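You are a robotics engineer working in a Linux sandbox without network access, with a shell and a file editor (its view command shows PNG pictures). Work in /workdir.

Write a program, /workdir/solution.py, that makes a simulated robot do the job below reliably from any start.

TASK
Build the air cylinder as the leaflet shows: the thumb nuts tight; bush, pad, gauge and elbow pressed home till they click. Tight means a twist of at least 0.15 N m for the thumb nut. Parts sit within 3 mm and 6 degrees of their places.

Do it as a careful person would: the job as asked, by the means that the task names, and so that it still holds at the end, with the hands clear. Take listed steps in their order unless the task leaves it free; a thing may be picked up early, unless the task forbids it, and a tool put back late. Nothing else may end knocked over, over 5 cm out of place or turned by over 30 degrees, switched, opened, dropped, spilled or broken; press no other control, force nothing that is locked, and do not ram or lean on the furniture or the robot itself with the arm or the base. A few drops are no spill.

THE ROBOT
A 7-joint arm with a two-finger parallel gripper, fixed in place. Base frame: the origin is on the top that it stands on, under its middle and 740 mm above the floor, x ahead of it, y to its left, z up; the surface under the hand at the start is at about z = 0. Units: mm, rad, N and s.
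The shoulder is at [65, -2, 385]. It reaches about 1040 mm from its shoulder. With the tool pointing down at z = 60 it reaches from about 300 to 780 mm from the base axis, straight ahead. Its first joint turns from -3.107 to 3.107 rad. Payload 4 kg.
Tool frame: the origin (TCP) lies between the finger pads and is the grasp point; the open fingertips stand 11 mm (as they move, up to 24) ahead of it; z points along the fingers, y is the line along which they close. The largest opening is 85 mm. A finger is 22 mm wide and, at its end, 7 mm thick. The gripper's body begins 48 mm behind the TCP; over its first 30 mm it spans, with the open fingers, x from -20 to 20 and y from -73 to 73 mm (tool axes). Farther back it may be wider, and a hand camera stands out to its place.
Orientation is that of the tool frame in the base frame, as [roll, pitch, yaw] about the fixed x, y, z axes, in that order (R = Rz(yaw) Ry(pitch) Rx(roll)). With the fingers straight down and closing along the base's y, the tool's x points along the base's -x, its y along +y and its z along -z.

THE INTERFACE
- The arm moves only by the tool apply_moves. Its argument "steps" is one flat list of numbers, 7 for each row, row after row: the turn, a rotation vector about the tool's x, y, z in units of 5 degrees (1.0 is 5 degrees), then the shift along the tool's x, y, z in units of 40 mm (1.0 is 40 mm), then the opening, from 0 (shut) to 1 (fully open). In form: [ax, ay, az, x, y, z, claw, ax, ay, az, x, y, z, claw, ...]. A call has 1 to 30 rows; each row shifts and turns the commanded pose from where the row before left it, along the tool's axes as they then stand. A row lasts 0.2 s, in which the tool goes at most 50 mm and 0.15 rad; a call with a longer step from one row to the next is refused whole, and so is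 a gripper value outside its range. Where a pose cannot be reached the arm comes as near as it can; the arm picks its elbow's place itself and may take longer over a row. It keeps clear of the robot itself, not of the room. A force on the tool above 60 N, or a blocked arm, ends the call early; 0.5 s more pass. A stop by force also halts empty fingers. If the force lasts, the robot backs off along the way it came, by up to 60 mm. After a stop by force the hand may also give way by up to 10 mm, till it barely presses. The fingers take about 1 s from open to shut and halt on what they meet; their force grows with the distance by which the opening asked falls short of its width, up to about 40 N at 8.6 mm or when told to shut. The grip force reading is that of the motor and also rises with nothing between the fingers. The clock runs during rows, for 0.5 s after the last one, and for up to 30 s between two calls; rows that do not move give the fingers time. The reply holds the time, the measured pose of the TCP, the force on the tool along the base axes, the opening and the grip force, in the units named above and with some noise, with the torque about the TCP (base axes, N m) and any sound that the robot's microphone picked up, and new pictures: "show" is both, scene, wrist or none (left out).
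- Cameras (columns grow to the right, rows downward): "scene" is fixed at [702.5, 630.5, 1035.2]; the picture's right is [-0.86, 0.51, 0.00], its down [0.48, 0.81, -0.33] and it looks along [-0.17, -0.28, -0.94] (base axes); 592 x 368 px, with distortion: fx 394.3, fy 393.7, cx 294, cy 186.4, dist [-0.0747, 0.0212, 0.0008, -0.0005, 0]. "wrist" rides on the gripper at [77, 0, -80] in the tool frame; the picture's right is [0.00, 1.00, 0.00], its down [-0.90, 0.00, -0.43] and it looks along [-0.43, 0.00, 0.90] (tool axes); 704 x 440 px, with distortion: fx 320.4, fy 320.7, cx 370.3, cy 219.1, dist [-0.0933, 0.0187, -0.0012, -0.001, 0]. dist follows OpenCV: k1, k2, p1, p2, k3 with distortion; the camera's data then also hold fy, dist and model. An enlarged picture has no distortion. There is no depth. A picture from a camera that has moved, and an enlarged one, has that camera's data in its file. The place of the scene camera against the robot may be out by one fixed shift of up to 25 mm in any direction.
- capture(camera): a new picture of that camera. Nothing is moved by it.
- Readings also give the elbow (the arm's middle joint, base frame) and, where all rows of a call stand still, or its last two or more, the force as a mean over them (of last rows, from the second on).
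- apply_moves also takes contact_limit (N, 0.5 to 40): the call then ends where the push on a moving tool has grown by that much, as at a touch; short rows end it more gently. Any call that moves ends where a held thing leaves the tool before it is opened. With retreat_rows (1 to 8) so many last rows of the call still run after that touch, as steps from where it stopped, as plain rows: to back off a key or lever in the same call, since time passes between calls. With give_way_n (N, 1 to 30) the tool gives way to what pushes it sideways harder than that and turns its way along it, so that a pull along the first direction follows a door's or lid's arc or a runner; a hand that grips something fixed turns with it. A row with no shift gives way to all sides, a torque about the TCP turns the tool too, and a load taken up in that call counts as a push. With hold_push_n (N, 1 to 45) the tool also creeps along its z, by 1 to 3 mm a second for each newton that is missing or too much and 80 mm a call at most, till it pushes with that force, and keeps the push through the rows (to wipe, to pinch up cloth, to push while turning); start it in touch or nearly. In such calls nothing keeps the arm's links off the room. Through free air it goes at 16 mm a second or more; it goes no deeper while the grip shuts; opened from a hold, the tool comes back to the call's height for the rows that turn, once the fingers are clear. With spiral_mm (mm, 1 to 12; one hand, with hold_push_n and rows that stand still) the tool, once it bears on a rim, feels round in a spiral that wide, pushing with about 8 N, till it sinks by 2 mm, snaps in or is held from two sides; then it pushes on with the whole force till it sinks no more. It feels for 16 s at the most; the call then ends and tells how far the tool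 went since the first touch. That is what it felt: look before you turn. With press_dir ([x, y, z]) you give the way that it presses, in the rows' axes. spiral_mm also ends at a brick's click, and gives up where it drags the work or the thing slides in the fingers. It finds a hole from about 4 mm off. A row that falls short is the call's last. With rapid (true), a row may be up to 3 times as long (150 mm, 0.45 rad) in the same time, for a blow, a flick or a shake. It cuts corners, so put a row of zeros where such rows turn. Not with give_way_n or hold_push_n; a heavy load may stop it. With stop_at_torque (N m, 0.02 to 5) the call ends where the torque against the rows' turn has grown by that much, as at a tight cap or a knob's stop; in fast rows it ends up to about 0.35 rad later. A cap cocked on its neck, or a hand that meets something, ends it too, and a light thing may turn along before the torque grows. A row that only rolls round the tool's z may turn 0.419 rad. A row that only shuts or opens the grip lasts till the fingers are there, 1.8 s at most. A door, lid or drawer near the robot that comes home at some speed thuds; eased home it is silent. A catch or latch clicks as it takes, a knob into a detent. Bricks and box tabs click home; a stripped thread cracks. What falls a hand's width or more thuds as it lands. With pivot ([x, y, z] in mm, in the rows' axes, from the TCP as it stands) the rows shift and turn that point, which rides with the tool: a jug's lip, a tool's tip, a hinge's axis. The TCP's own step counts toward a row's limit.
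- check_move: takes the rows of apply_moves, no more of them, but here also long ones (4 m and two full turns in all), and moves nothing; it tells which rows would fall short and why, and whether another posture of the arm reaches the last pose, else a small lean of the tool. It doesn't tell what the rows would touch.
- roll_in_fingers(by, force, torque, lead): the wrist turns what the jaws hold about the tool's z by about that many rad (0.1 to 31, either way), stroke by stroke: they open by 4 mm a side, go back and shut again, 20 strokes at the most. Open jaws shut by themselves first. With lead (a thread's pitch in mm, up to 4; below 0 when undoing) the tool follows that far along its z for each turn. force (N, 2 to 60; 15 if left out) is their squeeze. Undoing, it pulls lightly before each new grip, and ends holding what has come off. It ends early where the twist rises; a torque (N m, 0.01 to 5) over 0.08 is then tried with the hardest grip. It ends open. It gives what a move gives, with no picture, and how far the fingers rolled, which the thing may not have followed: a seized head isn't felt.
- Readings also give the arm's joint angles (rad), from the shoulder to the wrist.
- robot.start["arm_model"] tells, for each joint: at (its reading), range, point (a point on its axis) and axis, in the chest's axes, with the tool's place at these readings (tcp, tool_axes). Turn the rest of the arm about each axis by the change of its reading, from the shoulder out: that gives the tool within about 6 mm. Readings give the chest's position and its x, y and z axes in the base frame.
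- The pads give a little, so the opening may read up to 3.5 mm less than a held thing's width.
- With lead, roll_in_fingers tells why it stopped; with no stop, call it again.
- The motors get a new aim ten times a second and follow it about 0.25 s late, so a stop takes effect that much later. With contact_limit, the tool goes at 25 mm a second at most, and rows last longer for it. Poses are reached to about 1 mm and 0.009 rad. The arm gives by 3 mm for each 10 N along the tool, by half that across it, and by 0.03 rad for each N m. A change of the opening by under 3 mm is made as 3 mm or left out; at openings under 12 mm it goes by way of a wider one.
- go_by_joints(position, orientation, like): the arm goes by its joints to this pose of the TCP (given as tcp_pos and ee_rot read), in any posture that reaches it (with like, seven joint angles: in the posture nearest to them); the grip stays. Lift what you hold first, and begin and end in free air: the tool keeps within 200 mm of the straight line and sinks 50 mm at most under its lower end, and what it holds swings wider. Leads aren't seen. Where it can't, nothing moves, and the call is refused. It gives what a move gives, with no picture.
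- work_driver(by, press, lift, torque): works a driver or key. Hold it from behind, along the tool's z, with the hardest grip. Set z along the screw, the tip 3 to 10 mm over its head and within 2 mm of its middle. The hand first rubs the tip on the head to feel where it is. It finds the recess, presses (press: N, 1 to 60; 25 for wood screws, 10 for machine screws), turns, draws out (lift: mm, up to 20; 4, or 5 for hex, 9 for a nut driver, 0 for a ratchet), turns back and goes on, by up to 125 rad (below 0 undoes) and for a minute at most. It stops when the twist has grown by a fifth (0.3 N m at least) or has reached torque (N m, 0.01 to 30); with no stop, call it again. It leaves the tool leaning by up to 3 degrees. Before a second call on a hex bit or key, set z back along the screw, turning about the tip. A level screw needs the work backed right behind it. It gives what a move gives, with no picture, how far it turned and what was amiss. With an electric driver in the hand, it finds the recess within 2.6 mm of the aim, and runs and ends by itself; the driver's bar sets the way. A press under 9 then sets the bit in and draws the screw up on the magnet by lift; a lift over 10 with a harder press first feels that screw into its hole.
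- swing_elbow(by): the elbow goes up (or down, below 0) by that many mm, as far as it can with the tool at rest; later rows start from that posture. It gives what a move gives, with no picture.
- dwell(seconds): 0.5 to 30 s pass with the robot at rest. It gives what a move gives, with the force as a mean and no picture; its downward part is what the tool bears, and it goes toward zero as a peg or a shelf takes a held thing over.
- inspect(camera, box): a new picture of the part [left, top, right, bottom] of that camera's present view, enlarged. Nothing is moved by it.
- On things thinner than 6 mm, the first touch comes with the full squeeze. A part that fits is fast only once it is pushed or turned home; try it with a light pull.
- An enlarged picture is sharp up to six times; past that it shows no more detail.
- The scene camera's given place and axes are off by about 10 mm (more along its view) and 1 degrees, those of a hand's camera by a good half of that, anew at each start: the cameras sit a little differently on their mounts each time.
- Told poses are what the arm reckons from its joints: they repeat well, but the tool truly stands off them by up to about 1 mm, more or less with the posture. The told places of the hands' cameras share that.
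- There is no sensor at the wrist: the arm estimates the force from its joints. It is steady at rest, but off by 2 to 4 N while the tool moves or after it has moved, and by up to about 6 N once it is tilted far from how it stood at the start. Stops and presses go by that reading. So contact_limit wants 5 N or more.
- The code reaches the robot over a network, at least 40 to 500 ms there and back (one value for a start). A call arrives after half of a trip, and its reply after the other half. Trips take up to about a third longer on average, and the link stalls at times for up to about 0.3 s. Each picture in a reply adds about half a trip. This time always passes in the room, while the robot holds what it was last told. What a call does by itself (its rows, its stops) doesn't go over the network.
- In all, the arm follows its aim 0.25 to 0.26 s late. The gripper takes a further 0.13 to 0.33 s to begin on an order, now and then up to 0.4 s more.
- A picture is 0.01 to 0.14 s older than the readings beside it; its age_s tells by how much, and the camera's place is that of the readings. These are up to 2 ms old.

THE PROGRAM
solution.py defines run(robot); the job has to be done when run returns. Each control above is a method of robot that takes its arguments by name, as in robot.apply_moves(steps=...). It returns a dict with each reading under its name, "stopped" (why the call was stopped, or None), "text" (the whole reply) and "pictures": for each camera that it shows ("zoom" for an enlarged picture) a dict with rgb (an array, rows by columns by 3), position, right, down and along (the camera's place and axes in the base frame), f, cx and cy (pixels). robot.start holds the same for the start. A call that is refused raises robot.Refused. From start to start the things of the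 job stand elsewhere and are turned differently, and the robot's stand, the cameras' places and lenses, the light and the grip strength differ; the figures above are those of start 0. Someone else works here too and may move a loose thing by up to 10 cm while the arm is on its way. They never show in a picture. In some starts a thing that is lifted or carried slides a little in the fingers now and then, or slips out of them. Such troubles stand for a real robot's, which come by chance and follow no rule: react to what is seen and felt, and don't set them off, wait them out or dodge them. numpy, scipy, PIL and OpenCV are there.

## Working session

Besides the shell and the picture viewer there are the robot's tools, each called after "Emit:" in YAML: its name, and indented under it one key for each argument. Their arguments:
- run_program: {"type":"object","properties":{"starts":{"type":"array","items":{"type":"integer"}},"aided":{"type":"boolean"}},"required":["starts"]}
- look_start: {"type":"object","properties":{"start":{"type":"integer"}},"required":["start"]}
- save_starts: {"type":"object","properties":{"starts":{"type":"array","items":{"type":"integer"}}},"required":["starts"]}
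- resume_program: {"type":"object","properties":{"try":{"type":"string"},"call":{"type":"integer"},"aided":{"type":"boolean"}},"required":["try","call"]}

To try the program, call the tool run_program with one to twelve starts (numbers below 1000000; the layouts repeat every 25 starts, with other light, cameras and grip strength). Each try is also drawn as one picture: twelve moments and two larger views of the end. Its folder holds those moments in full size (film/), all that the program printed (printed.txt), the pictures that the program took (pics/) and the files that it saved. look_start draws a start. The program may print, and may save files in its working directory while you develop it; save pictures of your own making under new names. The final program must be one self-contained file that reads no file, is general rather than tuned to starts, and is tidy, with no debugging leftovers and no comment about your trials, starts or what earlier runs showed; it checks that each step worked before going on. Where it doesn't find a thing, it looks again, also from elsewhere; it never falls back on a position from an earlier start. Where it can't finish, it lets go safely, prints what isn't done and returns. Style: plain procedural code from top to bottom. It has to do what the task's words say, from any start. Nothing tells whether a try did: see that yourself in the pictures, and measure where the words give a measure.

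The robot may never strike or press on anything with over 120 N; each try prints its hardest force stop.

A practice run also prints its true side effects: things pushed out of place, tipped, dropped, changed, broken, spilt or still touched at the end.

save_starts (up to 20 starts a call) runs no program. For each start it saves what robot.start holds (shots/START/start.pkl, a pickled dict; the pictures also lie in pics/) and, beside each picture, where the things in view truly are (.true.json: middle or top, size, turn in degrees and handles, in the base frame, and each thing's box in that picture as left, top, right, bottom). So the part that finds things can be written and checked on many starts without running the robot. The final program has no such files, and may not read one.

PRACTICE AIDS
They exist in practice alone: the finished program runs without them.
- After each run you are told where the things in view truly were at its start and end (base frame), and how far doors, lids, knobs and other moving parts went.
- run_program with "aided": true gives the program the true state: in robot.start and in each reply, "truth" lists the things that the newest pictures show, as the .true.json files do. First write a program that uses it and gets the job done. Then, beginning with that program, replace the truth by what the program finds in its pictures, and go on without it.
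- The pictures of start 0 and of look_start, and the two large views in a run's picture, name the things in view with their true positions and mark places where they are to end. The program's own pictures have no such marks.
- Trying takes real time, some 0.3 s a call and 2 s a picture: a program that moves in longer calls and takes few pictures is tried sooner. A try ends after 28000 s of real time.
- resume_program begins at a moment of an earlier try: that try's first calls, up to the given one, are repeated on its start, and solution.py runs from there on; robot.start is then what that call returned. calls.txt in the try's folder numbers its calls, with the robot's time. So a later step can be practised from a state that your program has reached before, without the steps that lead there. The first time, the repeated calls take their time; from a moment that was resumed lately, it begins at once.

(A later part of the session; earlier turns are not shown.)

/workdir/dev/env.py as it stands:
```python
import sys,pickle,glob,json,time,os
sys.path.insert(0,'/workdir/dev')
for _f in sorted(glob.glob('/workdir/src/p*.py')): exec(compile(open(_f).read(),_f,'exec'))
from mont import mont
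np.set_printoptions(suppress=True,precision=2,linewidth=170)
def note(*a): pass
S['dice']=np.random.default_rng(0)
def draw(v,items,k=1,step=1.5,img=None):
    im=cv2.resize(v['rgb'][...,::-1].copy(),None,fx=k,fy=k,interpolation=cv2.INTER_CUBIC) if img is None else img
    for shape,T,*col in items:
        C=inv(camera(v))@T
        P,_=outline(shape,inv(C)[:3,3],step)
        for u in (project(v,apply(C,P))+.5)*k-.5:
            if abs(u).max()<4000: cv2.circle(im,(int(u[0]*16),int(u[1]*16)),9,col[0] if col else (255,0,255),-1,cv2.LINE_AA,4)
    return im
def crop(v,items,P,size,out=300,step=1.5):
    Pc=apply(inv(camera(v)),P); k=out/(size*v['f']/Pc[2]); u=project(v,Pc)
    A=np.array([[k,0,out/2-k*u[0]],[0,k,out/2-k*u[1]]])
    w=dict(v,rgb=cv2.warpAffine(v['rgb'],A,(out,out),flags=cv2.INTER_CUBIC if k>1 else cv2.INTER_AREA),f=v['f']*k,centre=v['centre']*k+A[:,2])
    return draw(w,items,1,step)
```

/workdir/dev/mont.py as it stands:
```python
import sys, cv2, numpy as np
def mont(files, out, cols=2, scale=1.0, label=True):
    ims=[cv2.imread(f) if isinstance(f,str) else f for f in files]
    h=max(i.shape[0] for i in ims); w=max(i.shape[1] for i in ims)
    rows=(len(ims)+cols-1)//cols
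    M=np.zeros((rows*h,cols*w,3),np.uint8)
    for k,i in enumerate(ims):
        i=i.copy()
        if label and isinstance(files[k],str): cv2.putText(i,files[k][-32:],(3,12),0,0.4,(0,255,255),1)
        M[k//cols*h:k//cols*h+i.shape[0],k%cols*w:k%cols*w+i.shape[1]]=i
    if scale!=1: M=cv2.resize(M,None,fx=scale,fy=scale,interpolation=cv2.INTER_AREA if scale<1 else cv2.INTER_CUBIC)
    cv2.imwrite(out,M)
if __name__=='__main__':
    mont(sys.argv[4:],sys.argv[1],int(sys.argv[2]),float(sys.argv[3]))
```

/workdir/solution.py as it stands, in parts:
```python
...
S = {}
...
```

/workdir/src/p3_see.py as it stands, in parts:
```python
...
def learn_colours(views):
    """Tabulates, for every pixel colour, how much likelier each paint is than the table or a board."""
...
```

Emit:
run_program:
  starts: [13,14,15,16,17,18,19,20,21,22,23,24]
  aided: true

```text
start 13: the program ran to its end; ended at 96 s after 46 calls; force stops 0; side effects: none; picture: runs/019_start13/film.png
truly, at the start (base frame, mm): clear barrel middle [65.0, -256.0, 35.0], turned 12.0 degrees; piston middle [465.0, -154.0, 66.0], turned -105.0 degrees; stop tube middle [376.0, -407.0, 10.0], turned -166.0 degrees; bumper ring middle [424.0, -375.0, 5.0], turned -2.0 degrees; return spring middle [156.0, -470.0, 22.0], turned 35.0 degrees; front cap middle [339.0, -605.0, 26.0], turned -32.0 degrees; thumb nut middle [179.0, -555.0, 11.0], turned -67.0 degrees; thumb nut middle [269.0, -826.0, 11.0], turned -170.0 degrees; thumb nut middle [382.0, -473.0, 11.0], turned -82.0 degrees; thumb nut middle [126.0, -719.0, 11.0], turned -166.0 degrees; guide bush middle [167.0, -411.0, 13.0], turned -87.0 degrees; rod pad middle [147.0, -819.0, 10.0], turned 77.0 degrees; small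 gauge middle [401.0, -744.0, 26.0], turned 38.0 degrees; port elbow middle [242.0, -409.0, 17.0], turned -115.0 degrees
truly, at the end (base frame, mm): clear barrel middle [65.0, -256.0, 35.0], turned 12.0 degrees; piston middle [465.0, -154.0, 66.0], turned -105.0 degrees; stop tube middle [376.0, -407.0, 10.0], turned -166.0 degrees; bumper ring middle [424.0, -375.0, 5.0], turned -2.0 degrees; return spring middle [156.0, -470.0, 22.0], turned 35.0 degrees; front cap middle [339.0, -605.0, 26.0], turned -32.0 degrees; thumb nut middle [179.0, -555.0, 11.0], turned -67.0 degrees; thumb nut middle [269.0, -826.0, 11.0], turned -170.0 degrees; thumb nut middle [382.0, -473.0, 11.0], turned -82.0 degrees; thumb nut middle [126.0, -719.0, 11.0], turned -166.0 degrees; guide bush middle [167.0, -411.0, 13.0], turned -87.0 degrees; rod pad middle [147.0, -819.0, 10.0], turned 77.0 degrees; small gauge middle [401.0, -744.0, 26.0], turned 38.0 degrees; port elbow middle [242.0, -409.0, 17.0], turned -115.0 degrees; solenoid coil middle [317.0, 31.0, 22.0], turned -90.0 degrees; green coil cap middle [255.0, 45.0, 16.0], turned -90.0 degrees

start 14: the program ran to its end; ended at 93 s after 47 calls; force stops 0; side effects: none; picture: runs/019_start14/film.png
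truly, at the start (base frame, mm): clear barrel middle [387.0, -59.0, 44.0], turned -127.0 degrees; piston middle [457.0, 173.0, 14.0], turned 19.0 degrees; stop tube middle [573.0, 21.0, 10.0], turned 76.0 degrees; bumper ring middle [518.0, -69.0, 10.0], turned -170.0 degrees; return spring middle [370.0, -233.0, 22.0], turned 138.0 degrees; front cap middle [747.0, -254.0, 26.0], turned 64.0 degrees; thumb nut middle [579.0, -322.0, 11.0], turned -16.0 degrees; thumb nut middle [691.0, -146.0, 11.0], turned 42.0 degrees; thumb nut middle [612.0, -28.0, 11.0], turned -80.0 degrees; thumb nut middle [621.0, -96.0, 11.0], turned 118.0 degrees; guide bush middle [490.0, -214.0, 13.0], turned 3.0 degrees; rod pad middle [418.0, -320.0, 10.0], turned 156.0 degrees; small gauge middle [848.0, -314.0, 17.0], turned 146.0 degrees; port elbow middle [654.0, -67.0, 9.0], turned -88.0 degrees; solenoid coil middle [332.0, 204.0, 22.0], turned -45.0 degrees; solenoid coil middle [289.0, 160.0, 22.0], turned -45.0 degrees
truly, at the end (base frame, mm): clear barrel middle [387.0, -59.0, 44.0], turned -127.0 degrees; piston middle [457.0, 173.0, 14.0], turned 19.0 degrees; stop tube middle [573.0, 21.0, 10.0], turned 76.0 degrees; bumper ring middle [518.0, -69.0, 10.0], turned -170.0 degrees; return spring middle [370.0, -233.0, 22.0], turned 138.0 degrees; front cap middle [747.0, -254.0, 26.0], turned 64.0 degrees; thumb nut middle [579.0, -322.0, 11.0], turned -16.0 degrees; thumb nut middle [691.0, -146.0, 11.0], turned 42.0 degrees; thumb nut middle [612.0, -28.0, 11.0], turned -80.0 degrees; thumb nut middle [621.0, -96.0, 11.0], turned 118.0 degrees; guide bush middle [490.0, -214.0, 13.0], turned 3.0 degrees; rod pad middle [418.0, -320.0, 10.0], turned 156.0 degrees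; small gauge middle [848.0, -314.0, 17.0], turned 146.0 degrees; port elbow middle [654.0, -67.0, 9.0], turned -88.0 degrees; solenoid coil middle [238.0, 211.0, 22.0], turned -45.0 degrees; green coil cap middle [184.0, 177.0, 16.0], turned -45.0 degrees

start 15: the program ran to its end; ended at 99 s after 47 calls; force stops 0; side effects: none; picture: runs/019_start15/film.png
truly, at the start (base frame, mm): clear barrel middle [820.0, -40.0, 35.0], turned 69.0 degrees; piston middle [573.0, 42.0, 66.0], turned 19.0 degrees; stop tube middle [639.0, 0.0, 10.0], turned -2.0 degrees; bumper ring middle [462.0, 290.0, 5.0], turned -56.0 degrees; return spring middle [698.0, 104.0, 31.0], turned 156.0 degrees; front cap middle [446.0, 64.0, 17.0], turned -180.0 degrees; thumb nut middle [399.0, 272.0, 11.0], turned -179.0 degrees; thumb nut middle [604.0, 334.0, 11.0], turned 171.0 degrees; thumb nut middle [620.0, 264.0, 11.0], turned 86.0 degrees; thumb nut middle [424.0, 182.0, 11.0], turned 36.0 degrees; guide bush middle [690.0, 335.0, 13.0], turned 65.0 degrees; rod pad middle [388.0, 405.0, 10.0], turned -125.0 degrees; small gauge middle [526.0, 110.0, 17.0], turned -15.0 degrees; port elbow middle [215.0, -1.0, 17.0], turned 69.0 degrees; air cylinder leaflet middle [530.0, -133.0, 133.0], turned 180.0 degrees; nut board middle [305.0, 101.0, 11.0], turned 180.0 degrees
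truly, at the end (base frame, mm): clear barrel middle [820.0, -40.0, 35.0], turned 69.0 degrees; piston middle [573.0, 42.0, 66.0], turned 19.0 degrees; stop tube middle [639.0, 0.0, 10.0], turned -2.0 degrees; bumper ring middle [462.0, 290.0, 5.0], turned -56.0 degrees; return spring middle [698.0, 104.0, 31.0], turned 156.0 degrees; front cap middle [446.0, 64.0, 17.0], turned -180.0 degrees; thumb nut middle [399.0, 272.0, 11.0], turned -179.0 degrees; thumb nut middle [604.0, 334.0, 11.0], turned 171.0 degrees; thumb nut middle [620.0, 264.0, 11.0], turned 86.0 degrees; thumb nut middle [424.0, 182.0, 11.0], turned 36.0 degrees; guide bush middle [690.0, 335.0, 13.0], turned 65.0 degrees; rod pad middle [388.0, 405.0, 10.0], turned -125.0 degrees; small gauge middle [526.0, 110.0, 17.0], turned -15.0 degrees; port elbow middle [215.0, -1.0, 17.0], turned 69.0 degrees; solenoid coil middle [959.0, 71.0, 22.0], turned 180.0 degrees; piston board middle [785.0, 164.0, 14.0], turned 180.0 degrees

start 16: the program ran to its end; ended at 94 s after 45 calls; force stops 0; side effects: none; picture: runs/019_start16/film.png
truly, at the start (base frame, mm): piston middle [313.0, 51.0, 66.0], turned 42.0 degrees; bumper ring middle [324.0, 421.0, 5.0], turned -31.0 degrees; return spring middle [391.0, 136.0, 22.0], turned 130.0 degrees; front cap middle [400.0, 409.0, 17.0], turned 90.0 degrees; thumb nut middle [489.0, 443.0, 11.0], turned -125.0 degrees; thumb nut middle [592.0, 229.0, 20.0], turned -11.0 degrees; thumb nut middle [533.0, 178.0, 11.0], turned -47.0 degrees; thumb nut middle [656.0, 455.0, 11.0], turned -65.0 degrees; guide bush middle [479.0, 308.0, 21.0], turned 5.0 degrees; rod pad middle [769.0, 215.0, 10.0], turned 174.0 degrees; small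 gauge middle [762.0, 403.0, 17.0], turned -143.0 degrees; port elbow middle [599.0, 286.0, 18.0], turned -19.0 degrees; nut board middle [642.0, 287.0, 11.0], turned 0.0 degrees; piston board middle [198.0, 287.0, 14.0], turned 0.0 degrees
truly, at the end (base frame, mm): clear barrel middle [83.0, 281.0, 40.0], turned 92.0 degrees; piston middle [313.0, 51.0, 66.0], turned 42.0 degrees; stop tube middle [242.0, 448.0, 10.0], turned -129.0 degrees; bumper ring middle [324.0, 421.0, 5.0], turned -31.0 degrees; return spring middle [391.0, 136.0, 22.0], turned 130.0 degrees; front cap middle [400.0, 409.0, 17.0], turned 90.0 degrees; thumb nut middle [489.0, 443.0, 11.0], turned -125.0 degrees; thumb nut middle [592.0, 229.0, 20.0], turned -11.0 degrees; thumb nut middle [533.0, 178.0, 11.0], turned -47.0 degrees; thumb nut middle [656.0, 455.0, 11.0], turned -65.0 degrees; guide bush middle [479.0, 308.0, 21.0], turned 5.0 degrees; rod pad middle [769.0, 215.0, 10.0], turned 174.0 degrees; small gauge middle [762.0, 403.0, 17.0], turned -143.0 degrees; port elbow middle [599.0, 286.0, 18.0], turned -19.0 degrees; solenoid coil middle [-81.0, 317.0, 22.0], turned 0.0 degrees; green coil cap middle [-95.0, 255.0, 16.0], turned 0.0 degrees

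start 17: the program ran to its end; ended at 96 s after 37 calls; force stops 0; side effects: none; picture: runs/019_start17/film.png
truly, at the start (base frame, mm): clear barrel middle [306.0, 210.0, 41.0], turned -50.0 degrees; piston middle [136.0, 476.0, 66.0], turned -47.0 degrees; stop tube middle [513.0, 152.0, 10.0], turned 68.0 degrees; bumper ring middle [474.0, 244.0, 13.0], turned -29.0 degrees; return spring middle [83.0, 379.0, 22.0], turned 163.0 degrees; front cap middle [524.0, 357.0, 18.0], turned -5.0 degrees; thumb nut middle [495.0, 434.0, 11.0], turned -11.0 degrees; thumb nut middle [425.0, 367.0, 11.0], turned 112.0 degrees; thumb nut middle [385.0, 225.0, 19.0], turned 62.0 degrees; thumb nut middle [689.0, 431.0, 11.0], turned -111.0 degrees; guide bush middle [277.0, 354.0, 22.0], turned -15.0 degrees; rod pad middle [441.0, 162.0, 10.0], turned 164.0 degrees; small gauge middle [683.0, 376.0, 26.0], turned -64.0 degrees; port elbow middle [748.0, 392.0, 9.0], turned 9.0 degrees
truly, at the end (base frame, mm): clear barrel middle [306.0, 210.0, 41.0], turned -50.0 degrees; piston middle [136.0, 476.0, 66.0], turned -47.0 degrees; stop tube middle [513.0, 152.0, 10.0], turned 68.0 degrees; bumper ring middle [474.0, 244.0, 13.0], turned -29.0 degrees; return spring middle [83.0, 379.0, 22.0], turned 163.0 degrees; front cap middle [524.0, 357.0, 18.0], turned -5.0 degrees; thumb nut middle [495.0, 434.0, 11.0], turned -11.0 degrees; thumb nut middle [425.0, 367.0, 11.0], turned 112.0 degrees; thumb nut middle [385.0, 225.0, 19.0], turned 62.0 degrees; thumb nut middle [689.0, 431.0, 11.0], turned -111.0 degrees; guide bush middle [277.0, 354.0, 22.0], turned -15.0 degrees; rod pad middle [441.0, 162.0, 10.0], turned 164.0 degrees;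 small gauge middle [683.0, 376.0, 26.0], turned -64.0 degrees; port elbow middle [748.0, 392.0, 9.0], turned 9.0 degrees; piston board middle [198.0, 287.0, 14.0], turned 0.0 degrees; solenoid coil middle [-9.0, 317.0, 22.0], turned 0.0 degrees
np.linalg.norm(point) > 140 and look_from(point, wish, 470):
                                       ~~~~~~~~~^^^^^^^^^^^^^^^^^^
  File "solution.py", line 532, in look_from
    if tries > 25 or travel(T, rest=2):
                     ~~~~~~^^^^^^^^^^^
  File "solution.py", line 438, in travel
    raise RuntimeError('the arm met something on its way')
RuntimeError: the arm met something on its way

start 18: the program ran to its end; ended at 98 s after 50 calls; force stops 0; side effects: none; picture: runs/019_start18/film.png
truly, at the start (base frame, mm): clear barrel middle [375.0, 391.0, 40.0], turned -82.0 degrees; piston middle [306.0, 81.0, 66.0], turned 172.0 degrees; stop tube middle [570.0, 409.0, 10.0], turned 0.0 degrees; bumper ring middle [499.0, 284.0, 10.0], turned 22.0 degrees; return spring middle [547.0, 46.0, 22.0], turned 113.0 degrees; front cap middle [665.0, 351.0, 17.0], turned -24.0 degrees; thumb nut middle [751.0, 48.0, 11.0], turned 123.0 degrees; thumb nut middle [538.0, 109.0, 11.0], turned -18.0 degrees; thumb nut middle [699.0, 68.0, 11.0], turned 79.0 degrees; thumb nut middle [566.0, 341.0, 11.0], turned 21.0 degrees; guide bush middle [479.0, 358.0, 13.0], turned 111.0 degrees; rod pad middle [774.0, 275.0, 19.0], turned -99.0 degrees; small gauge middle [833.0, 56.0, 17.0], turned -64.0 degrees; port elbow middle [866.0, 397.0, 9.0], turned 22.0 degrees
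truly, at the end (base frame, mm): clear barrel middle [375.0, 391.0, 40.0], turned -82.0 degrees; piston middle [306.0, 81.0, 66.0], turned 172.0 degrees; stop tube middle [570.0, 409.0, 10.0], turned 0.0 degrees; bumper ring middle [499.0, 284.0, 10.0], turned 22.0 degrees; return spring middle [547.0, 46.0, 22.0], turned 113.0 degrees; front cap middle [665.0, 351.0, 17.0], turned -24.0 degrees; thumb nut middle [751.0, 48.0, 11.0], turned 123.0 degrees; thumb nut middle [538.0, 109.0, 11.0], turned -18.0 degrees; thumb nut middle [699.0, 68.0, 11.0], turned 79.0 degrees; thumb nut middle [566.0, 341.0, 11.0], turned 21.0 degrees; guide bush middle [479.0, 358.0, 13.0], turned 111.0 degrees; rod pad middle [774.0, 275.0, 19.0], turned -99.0 degrees; small gauge middle [833.0, 56.0, 17.0], turned -64.0 degrees; port elbow middle [866.0, 397.0, 9.0], turned 22.0 degrees; solenoid coil middle [69.0, 329.0, 22.0], turned 0.0 degrees; solenoid coil middle [69.0, 267.0, 22.0], turned 0.0 degrees

start 19: the program ran to its end; ended at 97 s after 51 calls; force stops 0; side effects: none; picture: runs/019_start19/film.png
truly, at the start (base frame, mm): clear barrel middle [348.0, 91.0, 44.0], turned 85.0 degrees; piston middle [482.0, 306.0, 66.0], turned -65.0 degrees; stop tube middle [315.0, 478.0, 10.0], turned -147.0 degrees; bumper ring middle [583.0, 317.0, 5.0], turned 12.0 degrees; return spring middle [554.0, 61.0, 22.0], turned 95.0 degrees; front cap middle [697.0, 275.0, 26.0], turned -76.0 degrees; thumb nut middle [881.0, 66.0, 11.0], turned 79.0 degrees; thumb nut middle [564.0, 116.0, 11.0], turned -134.0 degrees; thumb nut middle [476.0, 101.0, 11.0], turned -173.0 degrees; thumb nut middle [821.0, 354.0, 20.0], turned -136.0 degrees; guide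 bush middle [656.0, 182.0, 21.0], turned -129.0 degrees; rod pad middle [596.0, 371.0, 10.0], turned 131.0 degrees; small gauge middle [713.0, 105.0, 17.0], turned -70.0 degrees; port elbow middle [508.0, 198.0, 17.0], turned 33.0 degrees; piston board middle [319.0, 190.0, 14.0], turned 11.0 degrees
truly, at the end (base frame, mm): clear barrel middle [348.0, 91.0, 44.0], turned 85.0 degrees; piston middle [482.0, 306.0, 66.0], turned -65.0 degrees; stop tube middle [315.0, 478.0, 10.0], turned -147.0 degrees; bumper ring middle [583.0, 317.0, 5.0], turned 12.0 degrees; return spring middle [554.0, 61.0, 22.0], turned 95.0 degrees; front cap middle [697.0, 275.0, 26.0], turned -76.0 degrees; thumb nut middle [881.0, 66.0, 11.0], turned 79.0 degrees; thumb nut middle [564.0, 116.0, 11.0], turned -134.0 degrees; thumb nut middle [476.0, 101.0, 11.0], turned -173.0 degrees; thumb nut middle [821.0, 354.0, 20.0], turned -136.0 degrees; guide bush middle [656.0, 182.0, 21.0], turned -129.0 degrees; rod pad middle [596.0, 371.0, 10.0], turned 131.0 degrees; small gauge middle [713.0, 105.0, 17.0], turned -70.0 degrees; port elbow middle [508.0, 198.0, 17.0], turned 33.0 degrees; solenoid coil middle [69.0, 329.0, 22.0], turned 0.0 degrees; solenoid coil middle [69.0, 267.0, 22.0], turned 0.0 degrees

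start 20: the program ran to its end; ended at 102 s after 47 calls; force stops 0; side effects: none; picture: runs/019_start20/film.png
truly, at the start (base frame, mm): clear barrel middle [243.0, 279.0, 44.0], turned 52.0 degrees; piston middle [414.0, 430.0, 66.0], turned -118.0 degrees; stop tube middle [385.0, 101.0, 19.0], turned -96.0 degrees; bumper ring middle [605.0, 374.0, 5.0], turned 122.0 degrees; front cap middle [749.0, 288.0, 27.0], turned 64.0 degrees; thumb nut middle [610.0, 163.0, 11.0], turned -17.0 degrees; thumb nut middle [557.0, 161.0, 11.0], turned -77.0 degrees; thumb nut middle [499.0, 165.0, 11.0], turned -133.0 degrees; thumb nut middle [807.0, 459.0, 11.0], turned -16.0 degrees; rod pad middle [508.0, 415.0, 10.0], turned -44.0 degrees; small gauge middle [616.0, 439.0, 17.0], turned 83.0 degrees; port elbow middle [659.0, 111.0, 9.0], turned 60.0 degrees; piston board middle [317.0, 203.0, 14.0], turned 19.0 degrees; nut board middle [742.0, 287.0, 11.0], turned 0.0 degrees; air cylinder leaflet middle [551.0, 590.0, 133.0], turned 1.0 degrees
truly, at the end (base frame, mm): clear barrel middle [243.0, 279.0, 44.0], turned 52.0 degrees; piston middle [414.0, 430.0, 66.0], turned -118.0 degrees; stop tube middle [385.0, 101.0, 19.0], turned -96.0 degrees; bumper ring middle [605.0, 374.0, 5.0], turned 122.0 degrees; return spring middle [201.0, 388.0, 22.0], turned -123.0 degrees; front cap middle [749.0, 288.0, 27.0], turned 64.0 degrees; thumb nut middle [610.0, 163.0, 11.0], turned -17.0 degrees; thumb nut middle [557.0, 161.0, 11.0], turned -77.0 degrees; thumb nut middle [499.0, 165.0, 11.0], turned -133.0 degrees; thumb nut middle [807.0, 459.0, 11.0], turned -16.0 degrees; guide bush middle [222.0, 458.0, 13.0], turned -101.0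 degrees; rod pad middle [508.0, 415.0, 10.0], turned -44.0 degrees; small gauge middle [616.0, 439.0, 17.0], turned 83.0 degrees; port elbow middle [659.0, 111.0, 9.0], turned 60.0 degrees; solenoid coil middle [91.0, 379.0, 22.0], turned 0.0 degrees; solenoid coil middle [19.0, 379.0, 22.0], turned 0.0 degrees

start 21: the program ran to its end; ended at 97 s after 49 calls; force stops 0; side effects: none; picture: runs/019_start21/film.png
truly, at the start (base frame, mm): clear barrel middle [316.0, -204.0, 35.0], turned 104.0 degrees; piston middle [591.0, 3.0, 17.0], turned 150.0 degrees; stop tube middle [581.0, -234.0, 18.0], turned -36.0 degrees; bumper ring middle [352.0, -57.0, 14.0], turned 40.0 degrees; return spring middle [615.0, -17.0, 22.0], turned 81.0 degrees; front cap middle [442.0, -260.0, 17.0], turned -3.0 degrees; thumb nut middle [684.0, -87.0, 11.0], turned 76.0 degrees; thumb nut middle [667.0, -38.0, 11.0], turned 17.0 degrees; thumb nut middle [577.0, -412.0, 11.0], turned -1.0 degrees; thumb nut middle [941.0, -178.0, 11.0], turned -98.0 degrees; guide bush middle [373.0, 145.0, 13.0], turned 37.0 degrees; rod pad middle [760.0, -333.0, 19.0], turned -40.0 degrees; small gauge middle [718.0, -174.0, 17.0], turned 36.0 degrees; port elbow middle [625.0, -454.0, 18.0], turned 99.0 degrees; piston board middle [414.0, -8.0, 14.0], turned -45.0 degrees
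truly, at the end (base frame, mm): clear barrel middle [316.0, -204.0, 35.0], turned 104.0 degrees; piston middle [591.0, 3.0, 17.0], turned 150.0 degrees; stop tube middle [581.0, -234.0, 18.0], turned -36.0 degrees; bumper ring middle [352.0, -57.0, 14.0], turned 40.0 degrees; return spring middle [615.0, -17.0, 22.0], turned 81.0 degrees; front cap middle [442.0, -260.0, 17.0], turned -3.0 degrees; thumb nut middle [684.0, -87.0, 11.0], turned 76.0 degrees; thumb nut middle [667.0, -38.0, 11.0], turned 17.0 degrees; thumb nut middle [577.0, -412.0, 11.0], turned -1.0 degrees; thumb nut middle [941.0, -178.0, 11.0], turned -98.0 degrees; guide bush middle [373.0, 145.0, 13.0], turned 37.0 degrees; rod pad middle [760.0, -333.0, 19.0], turned -40.0 degrees; small gauge middle [718.0, -174.0, 17.0], turned 36.0 degrees; port elbow middle [625.0, -454.0, 18.0], turned 99.0 degrees; solenoid coil middle [238.0, 211.0, 22.0], turned -45.0 degrees; green coil cap middle [184.0, 177.0, 16.0], turned -45.0 degrees

start 22: the program ran to its end; ended at 72 s after 33 calls; force stops 0; side effects: none; picture: runs/019_start22/film.png
truly, at the start (base frame, mm): clear barrel middle [665.0, 152.0, 40.0], turned -109.0 degrees; piston middle [794.0, 73.0, 66.0], turned -111.0 degrees; stop tube middle [847.0, 210.0, 19.0], turned 166.0 degrees; bumper ring middle [580.0, 462.0, 5.0], turned 22.0 degrees; return spring middle [464.0, 145.0, 22.0], turned 169.0 degrees; front cap middle [369.0, 223.0, 26.0], turned 179.0 degrees; thumb nut middle [446.0, 472.0, 11.0], turned -142.0 degrees; thumb nut middle [516.0, 392.0, 11.0], turned -131.0 degrees; thumb nut middle [279.0, 94.0, 11.0], turned 178.0 degrees; thumb nut middle [441.0, 318.0, 19.0], turned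 -89.0 degrees; guide bush middle [577.0, 391.0, 13.0], turned -138.0 degrees; rod pad middle [286.0, 400.0, 19.0], turned -89.0 degrees; small gauge middle [165.0, 286.0, 17.0], turned -166.0 degrees; port elbow middle [165.0, 189.0, 19.0], turned 147.0 degrees; air cylinder leaflet middle [528.0, -26.0, 133.0], turned 176.0 degrees
truly, at the end (base frame, mm): clear barrel middle [665.0, 152.0, 40.0], turned -109.0 degrees; piston middle [794.0, 73.0, 66.0], turned -111.0 degrees; stop tube middle [847.0, 210.0, 19.0], turned 166.0 degrees; bumper ring middle [580.0, 462.0, 5.0], turned 22.0 degrees; return spring middle [464.0, 145.0, 22.0], turned 169.0 degrees; front cap middle [369.0, 223.0, 26.0], turned 179.0 degrees; thumb nut middle [446.0, 472.0, 11.0], turned -142.0 degrees; thumb nut middle [516.0, 392.0, 11.0], turned -131.0 degrees; thumb nut middle [279.0, 94.0, 11.0], turned 178.0 degrees; thumb nut middle [441.0, 318.0, 19.0], turned -89.0 degrees; guide bush middle [577.0, 391.0, 13.0], turned -138.0 degrees; rod pad middle [286.0, 400.0, 19.0], turned -89.0 degrees; small gauge middle [165.0, 286.0, 17.0], turned -166.0 degrees; port elbow middle [165.0, 189.0, 19.0], turned 147.0 degrees; banded coaster middle [-145.0, 292.0, 52.0], turned -180.0 degrees

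start 23: the program ran to its end; ended at 98 s after 44 calls; force stops 0; side effects: none; picture: runs/019_start23/film.png
truly, at the start (base frame, mm): clear barrel middle [347.0, 98.0, 35.0], turned 125.0 degrees; piston middle [368.0, 410.0, 66.0], turned -37.0 degrees; stop tube middle [378.0, 305.0, 18.0], turned -43.0 degrees; bumper ring middle [449.0, 378.0, 5.0], turned 13.0 degrees; return spring middle [555.0, 358.0, 22.0], turned 79.0 degrees; front cap middle [715.0, 226.0, 27.0], turned -124.0 degrees; thumb nut middle [542.0, 424.0, 11.0], turned -30.0 degrees; thumb nut middle [436.0, 124.0, 11.0], turned -81.0 degrees; thumb nut middle [619.0, 458.0, 11.0], turned -65.0 degrees; thumb nut middle [529.0, 169.0, 11.0], turned -27.0 degrees; guide bush middle [558.0, 236.0, 21.0], turned 10.0 degrees; rod pad middle [783.0, 50.0, 10.0], turned -32.0 degrees; small gauge middle [810.0, 324.0, 17.0], turned 67.0 degrees; port elbow middle [807.0, 219.0, 9.0], turned -114.0 degrees; piston board middle [248.0, 287.0, 14.0], turned 0.0 degrees
truly, at the end (base frame, mm): clear barrel middle [347.0, 98.0, 35.0], turned 125.0 degrees; piston middle [368.0, 410.0, 66.0], turned -37.0 degrees; stop tube middle [378.0, 305.0, 18.0], turned -43.0 degrees; bumper ring middle [449.0, 378.0, 5.0], turned 13.0 degrees; return spring middle [555.0, 358.0, 22.0], turned 79.0 degrees; front cap middle [715.0, 226.0, 27.0], turned -124.0 degrees; thumb nut middle [542.0, 424.0, 11.0], turned -30.0 degrees; thumb nut middle [436.0, 124.0, 11.0], turned -81.0 degrees; thumb nut middle [619.0, 458.0, 11.0], turned -65.0 degrees; thumb nut middle [529.0, 169.0, 11.0], turned -27.0 degrees; guide bush middle [558.0, 236.0, 21.0], turned 10.0 degrees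; rod pad middle [783.0, 50.0, 10.0], turned -32.0 degrees; small gauge middle [810.0, 324.0, 17.0], turned 67.0 degrees; port elbow middle [807.0, 219.0, 9.0], turned -114.0 degrees; solenoid coil middle [-31.0, 379.0, 22.0], turned 0.0 degrees; solenoid coil middle [-31.0, 317.0, 22.0], turned 0.0 degrees

start 24: the program ran to its end; ended at 101 s after 44 calls; force stops 0; side effects: none; picture: runs/019_start24/film.png
truly, at the start (base frame, mm): clear barrel middle [381.0, 401.0, 35.0], turned 137.0 degrees; piston middle [151.0, 461.0, 66.0], turned -115.0 degrees; stop tube middle [256.0, 299.0, 19.0], turned -62.0 degrees; bumper ring middle [284.0, 428.0, 5.0], turned -14.0 degrees; return spring middle [381.0, 182.0, 16.0], turned -3.0 degrees; front cap middle [798.0, 248.0, 17.0], turned 79.0 degrees; thumb nut middle [699.0, 324.0, 20.0], turned 8.0 degrees; thumb nut middle [701.0, 77.0, 11.0], turned -49.0 degrees; thumb nut middle [460.0, 184.0, 11.0], turned 24.0 degrees; thumb nut middle [695.0, 428.0, 11.0], turned -96.0 degrees; guide bush middle [296.0, 247.0, 22.0], turned 126.0 degrees; rod pad middle [447.0, 76.0, 10.0], turned -81.0 degrees; small gauge middle [493.0, 342.0, 17.0], turned 61.0 degrees; port elbow middle [526.0, 441.0, 18.0], turned -49.0 degrees; nut board middle [642.0, 287.0, 11.0], turned 0.0 degrees
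truly, at the end (base frame, mm): clear barrel middle [381.0, 401.0, 35.0], turned 137.0 degrees; piston middle [151.0, 461.0, 66.0], turned -115.0 degrees; stop tube middle [256.0, 299.0, 19.0], turned -62.0 degrees; bumper ring middle [284.0, 428.0, 5.0], turned -14.0 degrees; return spring middle [381.0, 182.0, 16.0], turned -3.0 degrees; front cap middle [798.0, 248.0, 17.0], turned 79.0 degrees; thumb nut middle [699.0, 324.0, 20.0], turned 8.0 degrees; thumb nut middle [701.0, 77.0, 11.0], turned -49.0 degrees; thumb nut middle [460.0, 184.0, 11.0], turned 24.0 degrees; thumb nut middle [695.0, 428.0, 11.0], turned -96.0 degrees; guide bush middle [296.0, 247.0, 22.0], turned 126.0 degrees; rod pad middle [447.0, 76.0, 10.0], turned -81.0 degrees; small gauge middle [493.0, 342.0, 17.0], turned 61.0 degrees; port elbow middle [526.0, 441.0, 18.0], turned -49.0 degrees; solenoid coil middle [-9.0, 317.0, 22.0], turned 0.0 degrees; solenoid coil middle [-81.0, 317.0, 22.0], turned 0.0 degrees
```

```bash
cd /workdir; mkdir -p data; cp runs/016_start3/survey.pkl data/3.pkl; for d in runs/018_start* runs/019_start*; do k=${d##*start}; cp $d/survey.pkl data/$k.pkl; echo $k $(grep -E "white|ports|<|fix |Error" $d/log.txt | sed 's/^\[[^]]*\]//' | cut -c1-110) $(grep -E "fixture|view" $d/log.txt | awk '{print $NF}' | sort | head -1); done
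```

```text
0 white 95.28 122.36 ports 0.85 0.21 fix [530. 273.1 -0.1] 179.96 mount [-1.5 0.4 -8.7] 16 0.69
1 white 134.05 164.78 < apply_moves None q [ 1.9 0.6 1.5 2.2 -0.8 0.9 -1.5] F [-0.4 -0.7 1. ] | mean force: [-0.51, -0.71, 1 ports 0.77 0.22 < apply_moves None q [ 0.2 0.4 1.6 2.2 -0.5 1.5 -1.8] F [ 2. -0.5 0.9] | mean force: [2.06, -0.32, 0. < apply_moves None q [ 1.1 0.4 1.5 1.9 -0.6 1.2 -2.2] F [ 1.3 -0.7 1.3] | mean force: [0.94, -0.67, 1. fix [370.5 277.2 0.1] 0.16 mount [ -0.5 -1.8 -14.1] 14 0.68
10 white 156.56 96.85 ports 0.87 0.14 < apply_moves None q [ 1.1 0.4 -1.3 2.1 0.9 1.4 -2.8] F [-0.6 1.3 0. ] | mean force: [-0.8, 1.01, 0.0 < apply_moves None q [ 0.4 0.5 -1.4 1.8 0.4 1.2 -2.7] F [-1.3 -0.3 1.3] | mean force: [-1.18, -0.33, 1 < apply_moves None q [ 1.8 0.8 -1.5 1.9 1. 1.9 -2.4] F [0. 0.5 0.5] | mean force: [-0.21, 0.44, 0.37] fix [370.2 276.7 -0.1] 0.03 mount [0.7 6.1 8.9] 14 0.70
11 white 139.81 84.92 ports 0.77 0.19 < apply_moves None q [ 1.3 0.7 -1.6 2. 1. 1.6 -2.5] F [-0.1 1.6 0.3] | out of reach, approached as < apply_moves None q [ 1.8 0.8 -1.4 1.9 1. 1.8 -2.7] F [1.3 1.8 1.4] | mean force: [0.74, 2.15, 0.64] fix [420.2 277.2 -0.2] -0.09 mount [ 2.7 -1.3 -0.8] 14 0.65
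12 white 104.45 156.32 < apply_moves None q [ 1.6 1.2 1.3 1.2 -0.5 1.4 -1.4] F [-1.3 -3.1 0.3] | mean force: [-1.63, -3.41, 0 ports 0.73 0.26 < apply_moves None q [ 1.3 0.6 1.6 1.9 -0.4 1.6 -1.4] F [ 0.9 0.1 -1.4] | mean force: [0.49, -0.59, -1 < apply_moves None q [ 0.9 0.7 1.8 2.1 -0.4 1.7 -1.9] F [ 0.8 0. -1.3] | mean force: [0.81, 0.06, -1. < apply_moves None q [ 1. 0.6 1.7 1.9 -0.6 1.6 -1.9] F [ 0. -1.1 0.1] | mean force: [-0.22, -1.42, 0 < apply_moves None q [ 1. 0.6 1.4 1.7 -0.7 1.2 -1.5] F [ 0.1 -1.2 0.3] | mean force: [0.04, -1.16, 0. fix [520.3 276.6 0.3] -0.06 mount [ 0.5 -2.4 3.4] 16 0.64
2 white 135.88 86.91 < apply_moves None q [ 1.3 0.4 1.3 2.3 -1. 0.6 -0.1] F [ 0.9 0.6 -0.9] | mean force: [0.92, 0.51, -0. < apply_moves None q [ 1.7 1.2 1.4 1.6 -0.6 1.2 -1.1] F [-0.6 -2.7 -1. ] | mean force: [-0.91, -2.72, - ports 0.86 0.17 fix [530.3 173. -0.1] -179.94 mount [ 3.3 -5.2 -1.5] 16 0.68
4 white 133.23 122.11 < apply_moves None q [ 1.8 0.5 1.4 2.2 -0.8 0.7 -1.1] F [ 1.9 -1.1 2.7] | mean force: [1.55, -1.24, 2. ports 0.88 0.16 < apply_moves None q [ 1.1 0.4 1.3 1.8 -0.3 1.4 -0.5] F [1.4 0.4 0.4] | mean force: [1.18, 0.09, 0.62] < apply_moves None q [ 0.2 0.7 1.7 2.1 -0.6 1.7 -1.6] F [-0.5 -0.8 -1.3] | mean force: [-0.81, -0.82, - < apply_moves None q [ 1.4 0.6 1.8 2. -0.7 1.1 -1.4] F [ 0.8 -1.9 2.7] | mean force: [0.7, -1.95, 2.0 fix [419.9 276. -0.3] -0.14 mount [ 3.6 6. -0.9] 14 0.69
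5 white 189.16 135.72 ports 0.80 0.25 < apply_moves None q [ 1.3 0.6 1.5 2. -0.4 1.6 -1.5] F [-0.7 0.4 -0.1] | mean force: [-0.87, 0.22, -0 < apply_moves None q [ 0.9 0.7 1.8 2.1 -0.4 1.7 -1.9] F [0.1 1.2 0.2] | mean force: [-0.26, 1.04, 0.24] < apply_moves None q [ 1. 0.6 1.7 1.9 -0.6 1.5 -1.9] F [0.2 1.2 0.4] | mean force: [-0.39, 1.4, 0.59] < apply_moves None q [ 1.3 0.4 1.4 2. -0.6 0.7 -0.8] F [-1.1 0.7 0.6] | mean force: [-0.7, 1.21, 1.1 fix [521. 277. -0.8] -0.05 mount [-0.8 -0.2 -9.6] 16 0.71
6 white 163.62 125.19 < apply_moves None q [ 1.6 1.1 1.3 1.6 -0.4 1.1 -1.2] F [ 1. 2.8 -1.4] | mean force: [0.15, 1.99, -1. ports 0.77 0.22 fix [529.6 172.1 -0.3] 179.85 mount [ 2.6 -1.6 9.9] 16 0.58
7 white 129.50 150.78 ports 0.80 0.19 fix [ 493.1 -101. -0.1] -45.03 mount [-0.8 1.4 -3.7] 14 0.69
8 white 118.64 178.94 ports 0.84 0.20 < apply_moves None q [ 0.6 0.3 1.5 2. -0.2 1.4 -1.3] F [-0.2 -0.6 -1.8] | mean force: [-0.92, -0.56, - < apply_moves None q [ 1.8 1.1 2.1 2.1 -0.4 1.7 -2.2] F [-0.3 -1.9 -2.5] | mean force: [-0.76, -1.32, - < apply_moves None q [ 0.2 0.6 1.8 1.9 -0.7 1.5 -1.7] F [-0.2 -0.5 -0.8] | mean force: [-0.37, -0.36, - < apply_moves None q [-0. 0.8 1.4 1.5 -0.8 1.4 -1.7] F [-0.5 0.6 -1.2] | mean force: [-0.64, 0.4, -1. fix [ 563.9 -172.5 -0.4] -44.78 mount [-1.1 2.4 -7.5] 16 0.66
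9 white 124.11 161.55 ports 0.81 0.16 fix [ 562.4 -171.6 -0.1] -44.97 mount [ 1.5 3.1 -4.2] 16 0.62
13 white 95.06 128.88 ports 0.85 0.12 fix [ 277.5 -468.5 -0.1] -89.78 mount [ 7.2 1. -1.7] 14 0.66
14 white 127.39 169.36 ports 0.81 0.17 < apply_moves None q [ 0.4 0.6 1.6 1.9 -0.3 1.6 -1.3] F [ 0.7 -0.7 0.2] | mean force: [0.05, -0.28, 0. fix [ 564.2 -171.7 -0.8] -45.11 mount [ 1.3 -4.7 4.9] 16 0.68
15 white 120.97 108.63 ports 0.83 0.19 fix [529.9 173.7 -0.1] 179.96 mount [-1. -0.7 5.2] 16 0.68
16 white 168.42 118.28 ports 0.91 0.11 < apply_moves None q [ 1.2 0.7 -1.6 2. 0.9 1.6 -2.5] F [-0.1 0.6 1.7] | out of reach, approached as < apply_moves None q [ 1.8 0.8 -1.4 2. 1. 1.8 -2.8] F [0. 1.7 2. ] | mean force: [-0.21, 1.27, 1.42] fix [419.9 276.9 -0.1] 0.02 mount [-4.6 -1.7 -0.4] 14 0.73
17 < apply_moves None q [ 2.2 -0.7 1.5 1.7 0.7 1.5 2.4] F [0. 0. 0.] | mean force: [0.0, 0.01, 0.01] join < apply_moves None q [ 2.7 -0.7 2. 1.4 0.2 1.4 1. ] F [ 0. 1.6 -0.3] | mean force: [0.21, 1.59, -0. white 144.45 76.99 < apply_moves None q [ 3. -1.1 2.1 1.1 0.4 1.6 1.2] F [1.2 1.8 0.5] | mean force: [1.6, 1.69, 0.01] j < apply_moves None q [ 2.9 -0.5 1.9 2. 0.8 0.9 1.4] F [-1.5 0.2 -0.8] | mean force: [-1.56, 0.34, -1 < apply_moves None q [ 2.7 0.2 2.1 2.1 -0.1 0.8 -0.7] F [-1.8 0.5 -2.7] | joints allow a turn about th < apply_moves None q [ 3. -0.2 2.1 2.4 0.9 0.5 -2.5] F [-2.1 0.9 -1.9] | mean force: [-1.64, 0.78, -2 < apply_moves None q [ 2.9 -0.7 2.1 1.6 0.5 1.1 -2.2] F [-0.2 1.6 0.1] | mean force: [0.0, 1.03, -0.0 ports 0.85 0.14 < apply_moves None q [ 2.5 -0.5 1.9 1.7 0.4 1.5 -1.8] F [ 0.4 0.9 -1.2] | mean force: [0.01, 0.26, -0. < apply_moves None q [ 1.5 -0.2 2.4 2.1 -0.2 1.3 -2.5] F [ 0.1 1.6 -1. ] | mean force: [-0.36, 1.44, -0 < apply_moves None q [ 2.9 -1. 2. 0.8 0.7 1.8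 -1.3] F [ 0.6 0.2 -0.8] | joints allow a turn about th < apply_moves None q [ 2.9 -1. 2.1 0.7 0.8 1.9 -1.2] F [ 1. 0.4 -0.7] | mean force: [1.04, 0.39, -0. < apply_moves None q [ 2.4 -0.2 2.2 1.8 0.3 1.1 -2.7] F [-0.8 0.9 -1.3] | mean force: [-0.98, 0.87, -1 < apply_moves None q [ 2.9 -1. 2. 0.7 0.9 1.6 -0.8] F [-1.4 0. -0.8] | mean force: [-0.98, 0.06, -1 < apply_moves None q [ 2.5 -0.6 2.1 1.7 1. 0.8 -1.7] F [-1.1 0. -2.4] | mean force: [-1.92, 0.35, -2 < apply_moves None q [ 3. -1.1 1.8 0.7 0.9 1.3 -0.3] F [-0.9 0.9 -2.2] | mean force: [-0.69, 0.96, -1 < apply_moves None q [ 2.9 -0.8 2. 1.7 1.3 0.7 -1. ] F [-2.7 0.9 -2.1] | mean force: [-3.05, 1.01, -2 < apply_moves None q [ 2.9 -0.8 1.8 1.4 0.7 1.3 -1. ] F [-1.5 1.6 -0.9] | mean force: [-1.63, 1.2, -0. < apply_moves None q [ 2.5 -0.9 1.3 2.1 1.2 0.9 -0. ] F [-1.2 1.8 -2. ] | mean force: [-1.53, 1.81, -1 < apply_moves None q [ 2.8 -0.7 1.6 1.7 0.5 1.2 -0.9] F [ 0.2 1.1 -0.5] | mean force: [0.1, 1.04, -0.5 < apply_moves stopped in row 3: the arm was blocked (arm near the robot's body); the commanded pose is now raise RuntimeError('the arm met something on its way') RuntimeError: the arm met something on its way 0.70
18 white 112.24 175.56 ports 0.84 0.13 < apply_moves None q [ 1.1 0.5 -1.4 2.1 0.8 1.5 -3. ] F [ 2.3 -0.4 1.6] | out of reach, approached as < apply_moves None q [ 1.1 0.5 -1.4 2.1 0.8 1.5 -3. ] F [ 2.2 -0.3 1.5] | out of reach, approached as < apply_moves None q [ 1.1 0.5 -1.4 2.1 0.8 1.5 -3. ] F [ 2.2 -0.4 1.6] | out of reach, approached as < apply_moves None q [ 1.1 0.6 -1.6 2.1 0.9 1.6 -2.2] F [ 0.9 -0.7 -0.3] | mean force: [1.11, -0.61, -0 fix [570.4 227.6 -0.4] 0.02 mount [0.2 7.4 1.4] 16 0.68
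19 white 106.77 139.49 ports 0.81 0.25 < apply_moves None q [ 0.8 0.3 -1.4 2.1 0.7 1.3 -2.5] F [-1.5 -0.8 1. ] | out of reach, approached as < apply_moves None q [ 0.5 0.3 -1.8 1.9 0.6 1.6 -2.3] F [-1. 1.7 0.2] | out of reach, approached as < apply_moves None q [ 0.8 0.5 -1.8 2. 0.8 1.7 -2.7] F [-0.6 0.7 0.1] | out of reach, approached as < apply_moves None q [ 0.8 0.5 -1.8 2. 0.8 1.7 -2.7] F [-0.6 0.8 0. ] | out of reach, approached as < apply_moves None q [ 1.2 0.6 -1.4 2. 0.9 1.7 -2.6] F [-2.4 0.1 0.1] | mean force: [-2.12, 0.71, -0 fix [569.4 227. -0.3] -0.11 mount [-3.7 -2.9 6.2] 16 0.69
20 white 154.65 100.99 ports 0.82 0.22 fix [520.9 276.5 -0.2] 0.01 mount [ 4.4 -5.6 -8.9] 16 0.70
21 white 117.49 163.24 ports 0.90 0.18 fix [ 564. -171.6 -0.2] -45.01 mount [-0.5 5.4 -2.8] 16 0.68
22 < apply_moves None q [-2.3 -0.8 -1.4 1.6 -0.8 1.7 -2.3] F [ 0. -0.1 0. ] | mean force: [0.03, 0.0, 0.0] < apply_moves None q [-1.7 -0.9 -1.9 1.1 -0.5 1.4 -0.8] F [ 1.3 -0.6 1.4] | joints allow a turn about th < apply_moves None q [-1.7 -0.9 -1.9 1.1 -0.5 1.4 -0.8] F [ 1.5 -0.8 1.6] | mean force: [1.56, -0.8, 1.6 white 99.36 158.95 < apply_moves None q [-2.4 -1.2 -2.1 0.5 -0.8 1.9 -1. ] F [0.5 0.2 1.6] | mean force: [0.59, 0.45, 0.95] < apply_moves None q [-1.4 -1.1 -1.7 1.8 -0.8 0.9 -1.4] F [ 3.4 -0.3 -0.6] | mean force: [2.99, -0.54, -0 < apply_moves None q [-2.2 -0.9 -2.4 1.1 -0.4 1.4 0.5] F [ 1.5 -1.3 1.9] | mean force: [1.32, -0.63, 1. < apply_moves None q [-1.8 -0.5 -2.1 2.1 -1. 0.5 -0.4] F [2.4 0.4 0.4] | mean force: [2.11, 0.34, 0.1] j < apply_moves None q [-2.3 -0.8 -2.6 1.1 -0.2 1.4 1.9] F [1.7 2.1 1.1] | joints allow a turn about the t < apply_moves None q [-2.3 -0.9 -2.6 0.9 -0.2 1.5 2.2] F [0.6 0.7 2.4] | mean force: [0.72, 0.56, 2.32] < apply_moves None q [-2.9 -0.9 -2.4 1.3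 -1. 1.6 2.1] F [0.4 0.7 0.7] | mean force: [0.55, 0.35, 0.64] ports 0.78 0.22 < apply_moves None q [-2.4 -1.2 -1.9 0.4 -1. 1.3 -0. ] F [3.1 0.7 1.3] | mean force: [3.62, 1.48, 1.43] < apply_moves None q [-2.4 -1.2 -1.9 0.4 -1. 1.3 -0. ] F [2.9 1.2 1.4] | mean force: [2.9, 1.08, 1.4] jo < apply_moves None q [-1.7 -0.9 -1.9 1.1 -0.8 1.2 0.8] F [ 2.9 0.5 -0.7] | mean force: [2.49, 0.52, -0. < apply_moves None q [-2.4 -1.1 -2.1 0.4 -0.9 1.7 0.7] F [0.2 0.8 1.1] | mean force: [0.36, 0.88, 0.64] < apply_moves None q [-1.4 -0.7 -2. 1.4 -0.6 1.3 1.3] F [ 3. 1. -0.5] | mean force: [2.91, 0.99, -0. < apply_moves None q [-2.2 -1. -2.1 0.5 -1. 1.9 0.6] F [-0.6 0.8 0.8] | mean force: [-0.29, 0.56, 0. < apply_moves None q [-1.5 -0.5 -3. 1.3 0.1 1.3 0.7] F [ 1.5 -1.8 -0.1] | out of reach, approached as < apply_moves None q [-1.5 -0.5 -3. 1.3 0.1 1.3 0.7] F [ 1.6 -1.8 -0.3] | out of reach, approached as < apply_moves None q [-1.5 -0.5 -3. 1.3 0.1 1.3 0.7] F [ 1.7 -1.9 -0.2] | out of reach, approached as < apply_moves None q [-1.5 -0.5 -3. 1.3 0.1 1.3 0.6] F [ 2.3 -1. 0.5] | out of reach, approached as fix [529.3 272.6 0.5] 179.97 mount [-5.8 3.8 -4.7] 6 0.65
23 white 146.71 105.29 ports 0.86 0.16 fix [470.8 277.9 -0.1] 0.00 mount [-2.6 1.2 6.3] 14 0.67
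24 white 139.15 61.85 ports 0.87 0.17 fix [420.7 276.6 -0.2] -0.01 mount [-1.1 1.3 -1.5] 14 0.67cp: cannot stat 'runs/019_start17/survey.pkl': No such file or directory
```

```bash
cd /workdir; cat >> dev/env.py <<'E'
KIND={'clear barrel':'barrel','piston':'piston','stop tube':'tube','bumper ring':'ring','return spring':'spring','front cap':'cap','thumb nut':'nut','guide bush':'bush','rod pad':'pad','small gauge':'gauge','port elbow':'elbow'}
def load(k):
    d=pickle.load(open(f'/workdir/data/{k}.pkl' if isinstance(k,int) else k,'rb')); S.update(d['S']); S['dice']=np.random.default_rng(0)
    d['true']=[(KIND[t['name']],np.array(t['centre']),t['tilt'],t['yaw'],t['foot_top_z']) for t in d['truth'].values() if t['name'] in KIND]
    if 'views' in d: learn_colours(d['views'])
    return d
E
python3 - <<'E'
exec(open('/workdir/dev/env.py').read())
d=load(7)
print(d['true'][:3], [round(v['scale'],2) for v in d['views']])
mont([d['views'][i]['rgb'][...,::-1] for i in (2,3,8,9,10,13)],'dev/a.png',2)
E
```

```text
[('barrel', array([ 294., -180.,   35.]), 0, 52.0, [0.0, 70.0]), ('tube', array([559., -38.,  10.]), 0, -143.0, [0.0, 20.0]), ('ring', array([ 357., -126.,    5.]), 0, 92.0, [0.0, 10.0])] [np.float64(1.22), np.float64(1.22), np.float64(1.22), np.float64(1.22), np.float64(1.22), np.float64(1.22), np.float64(1.22), np.float64(1.22), np.float64(1.22), np.float64(1.22), np.float64(1.22), np.float64(1.22), np.float64(1.22), np.float64(1.22)]
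```

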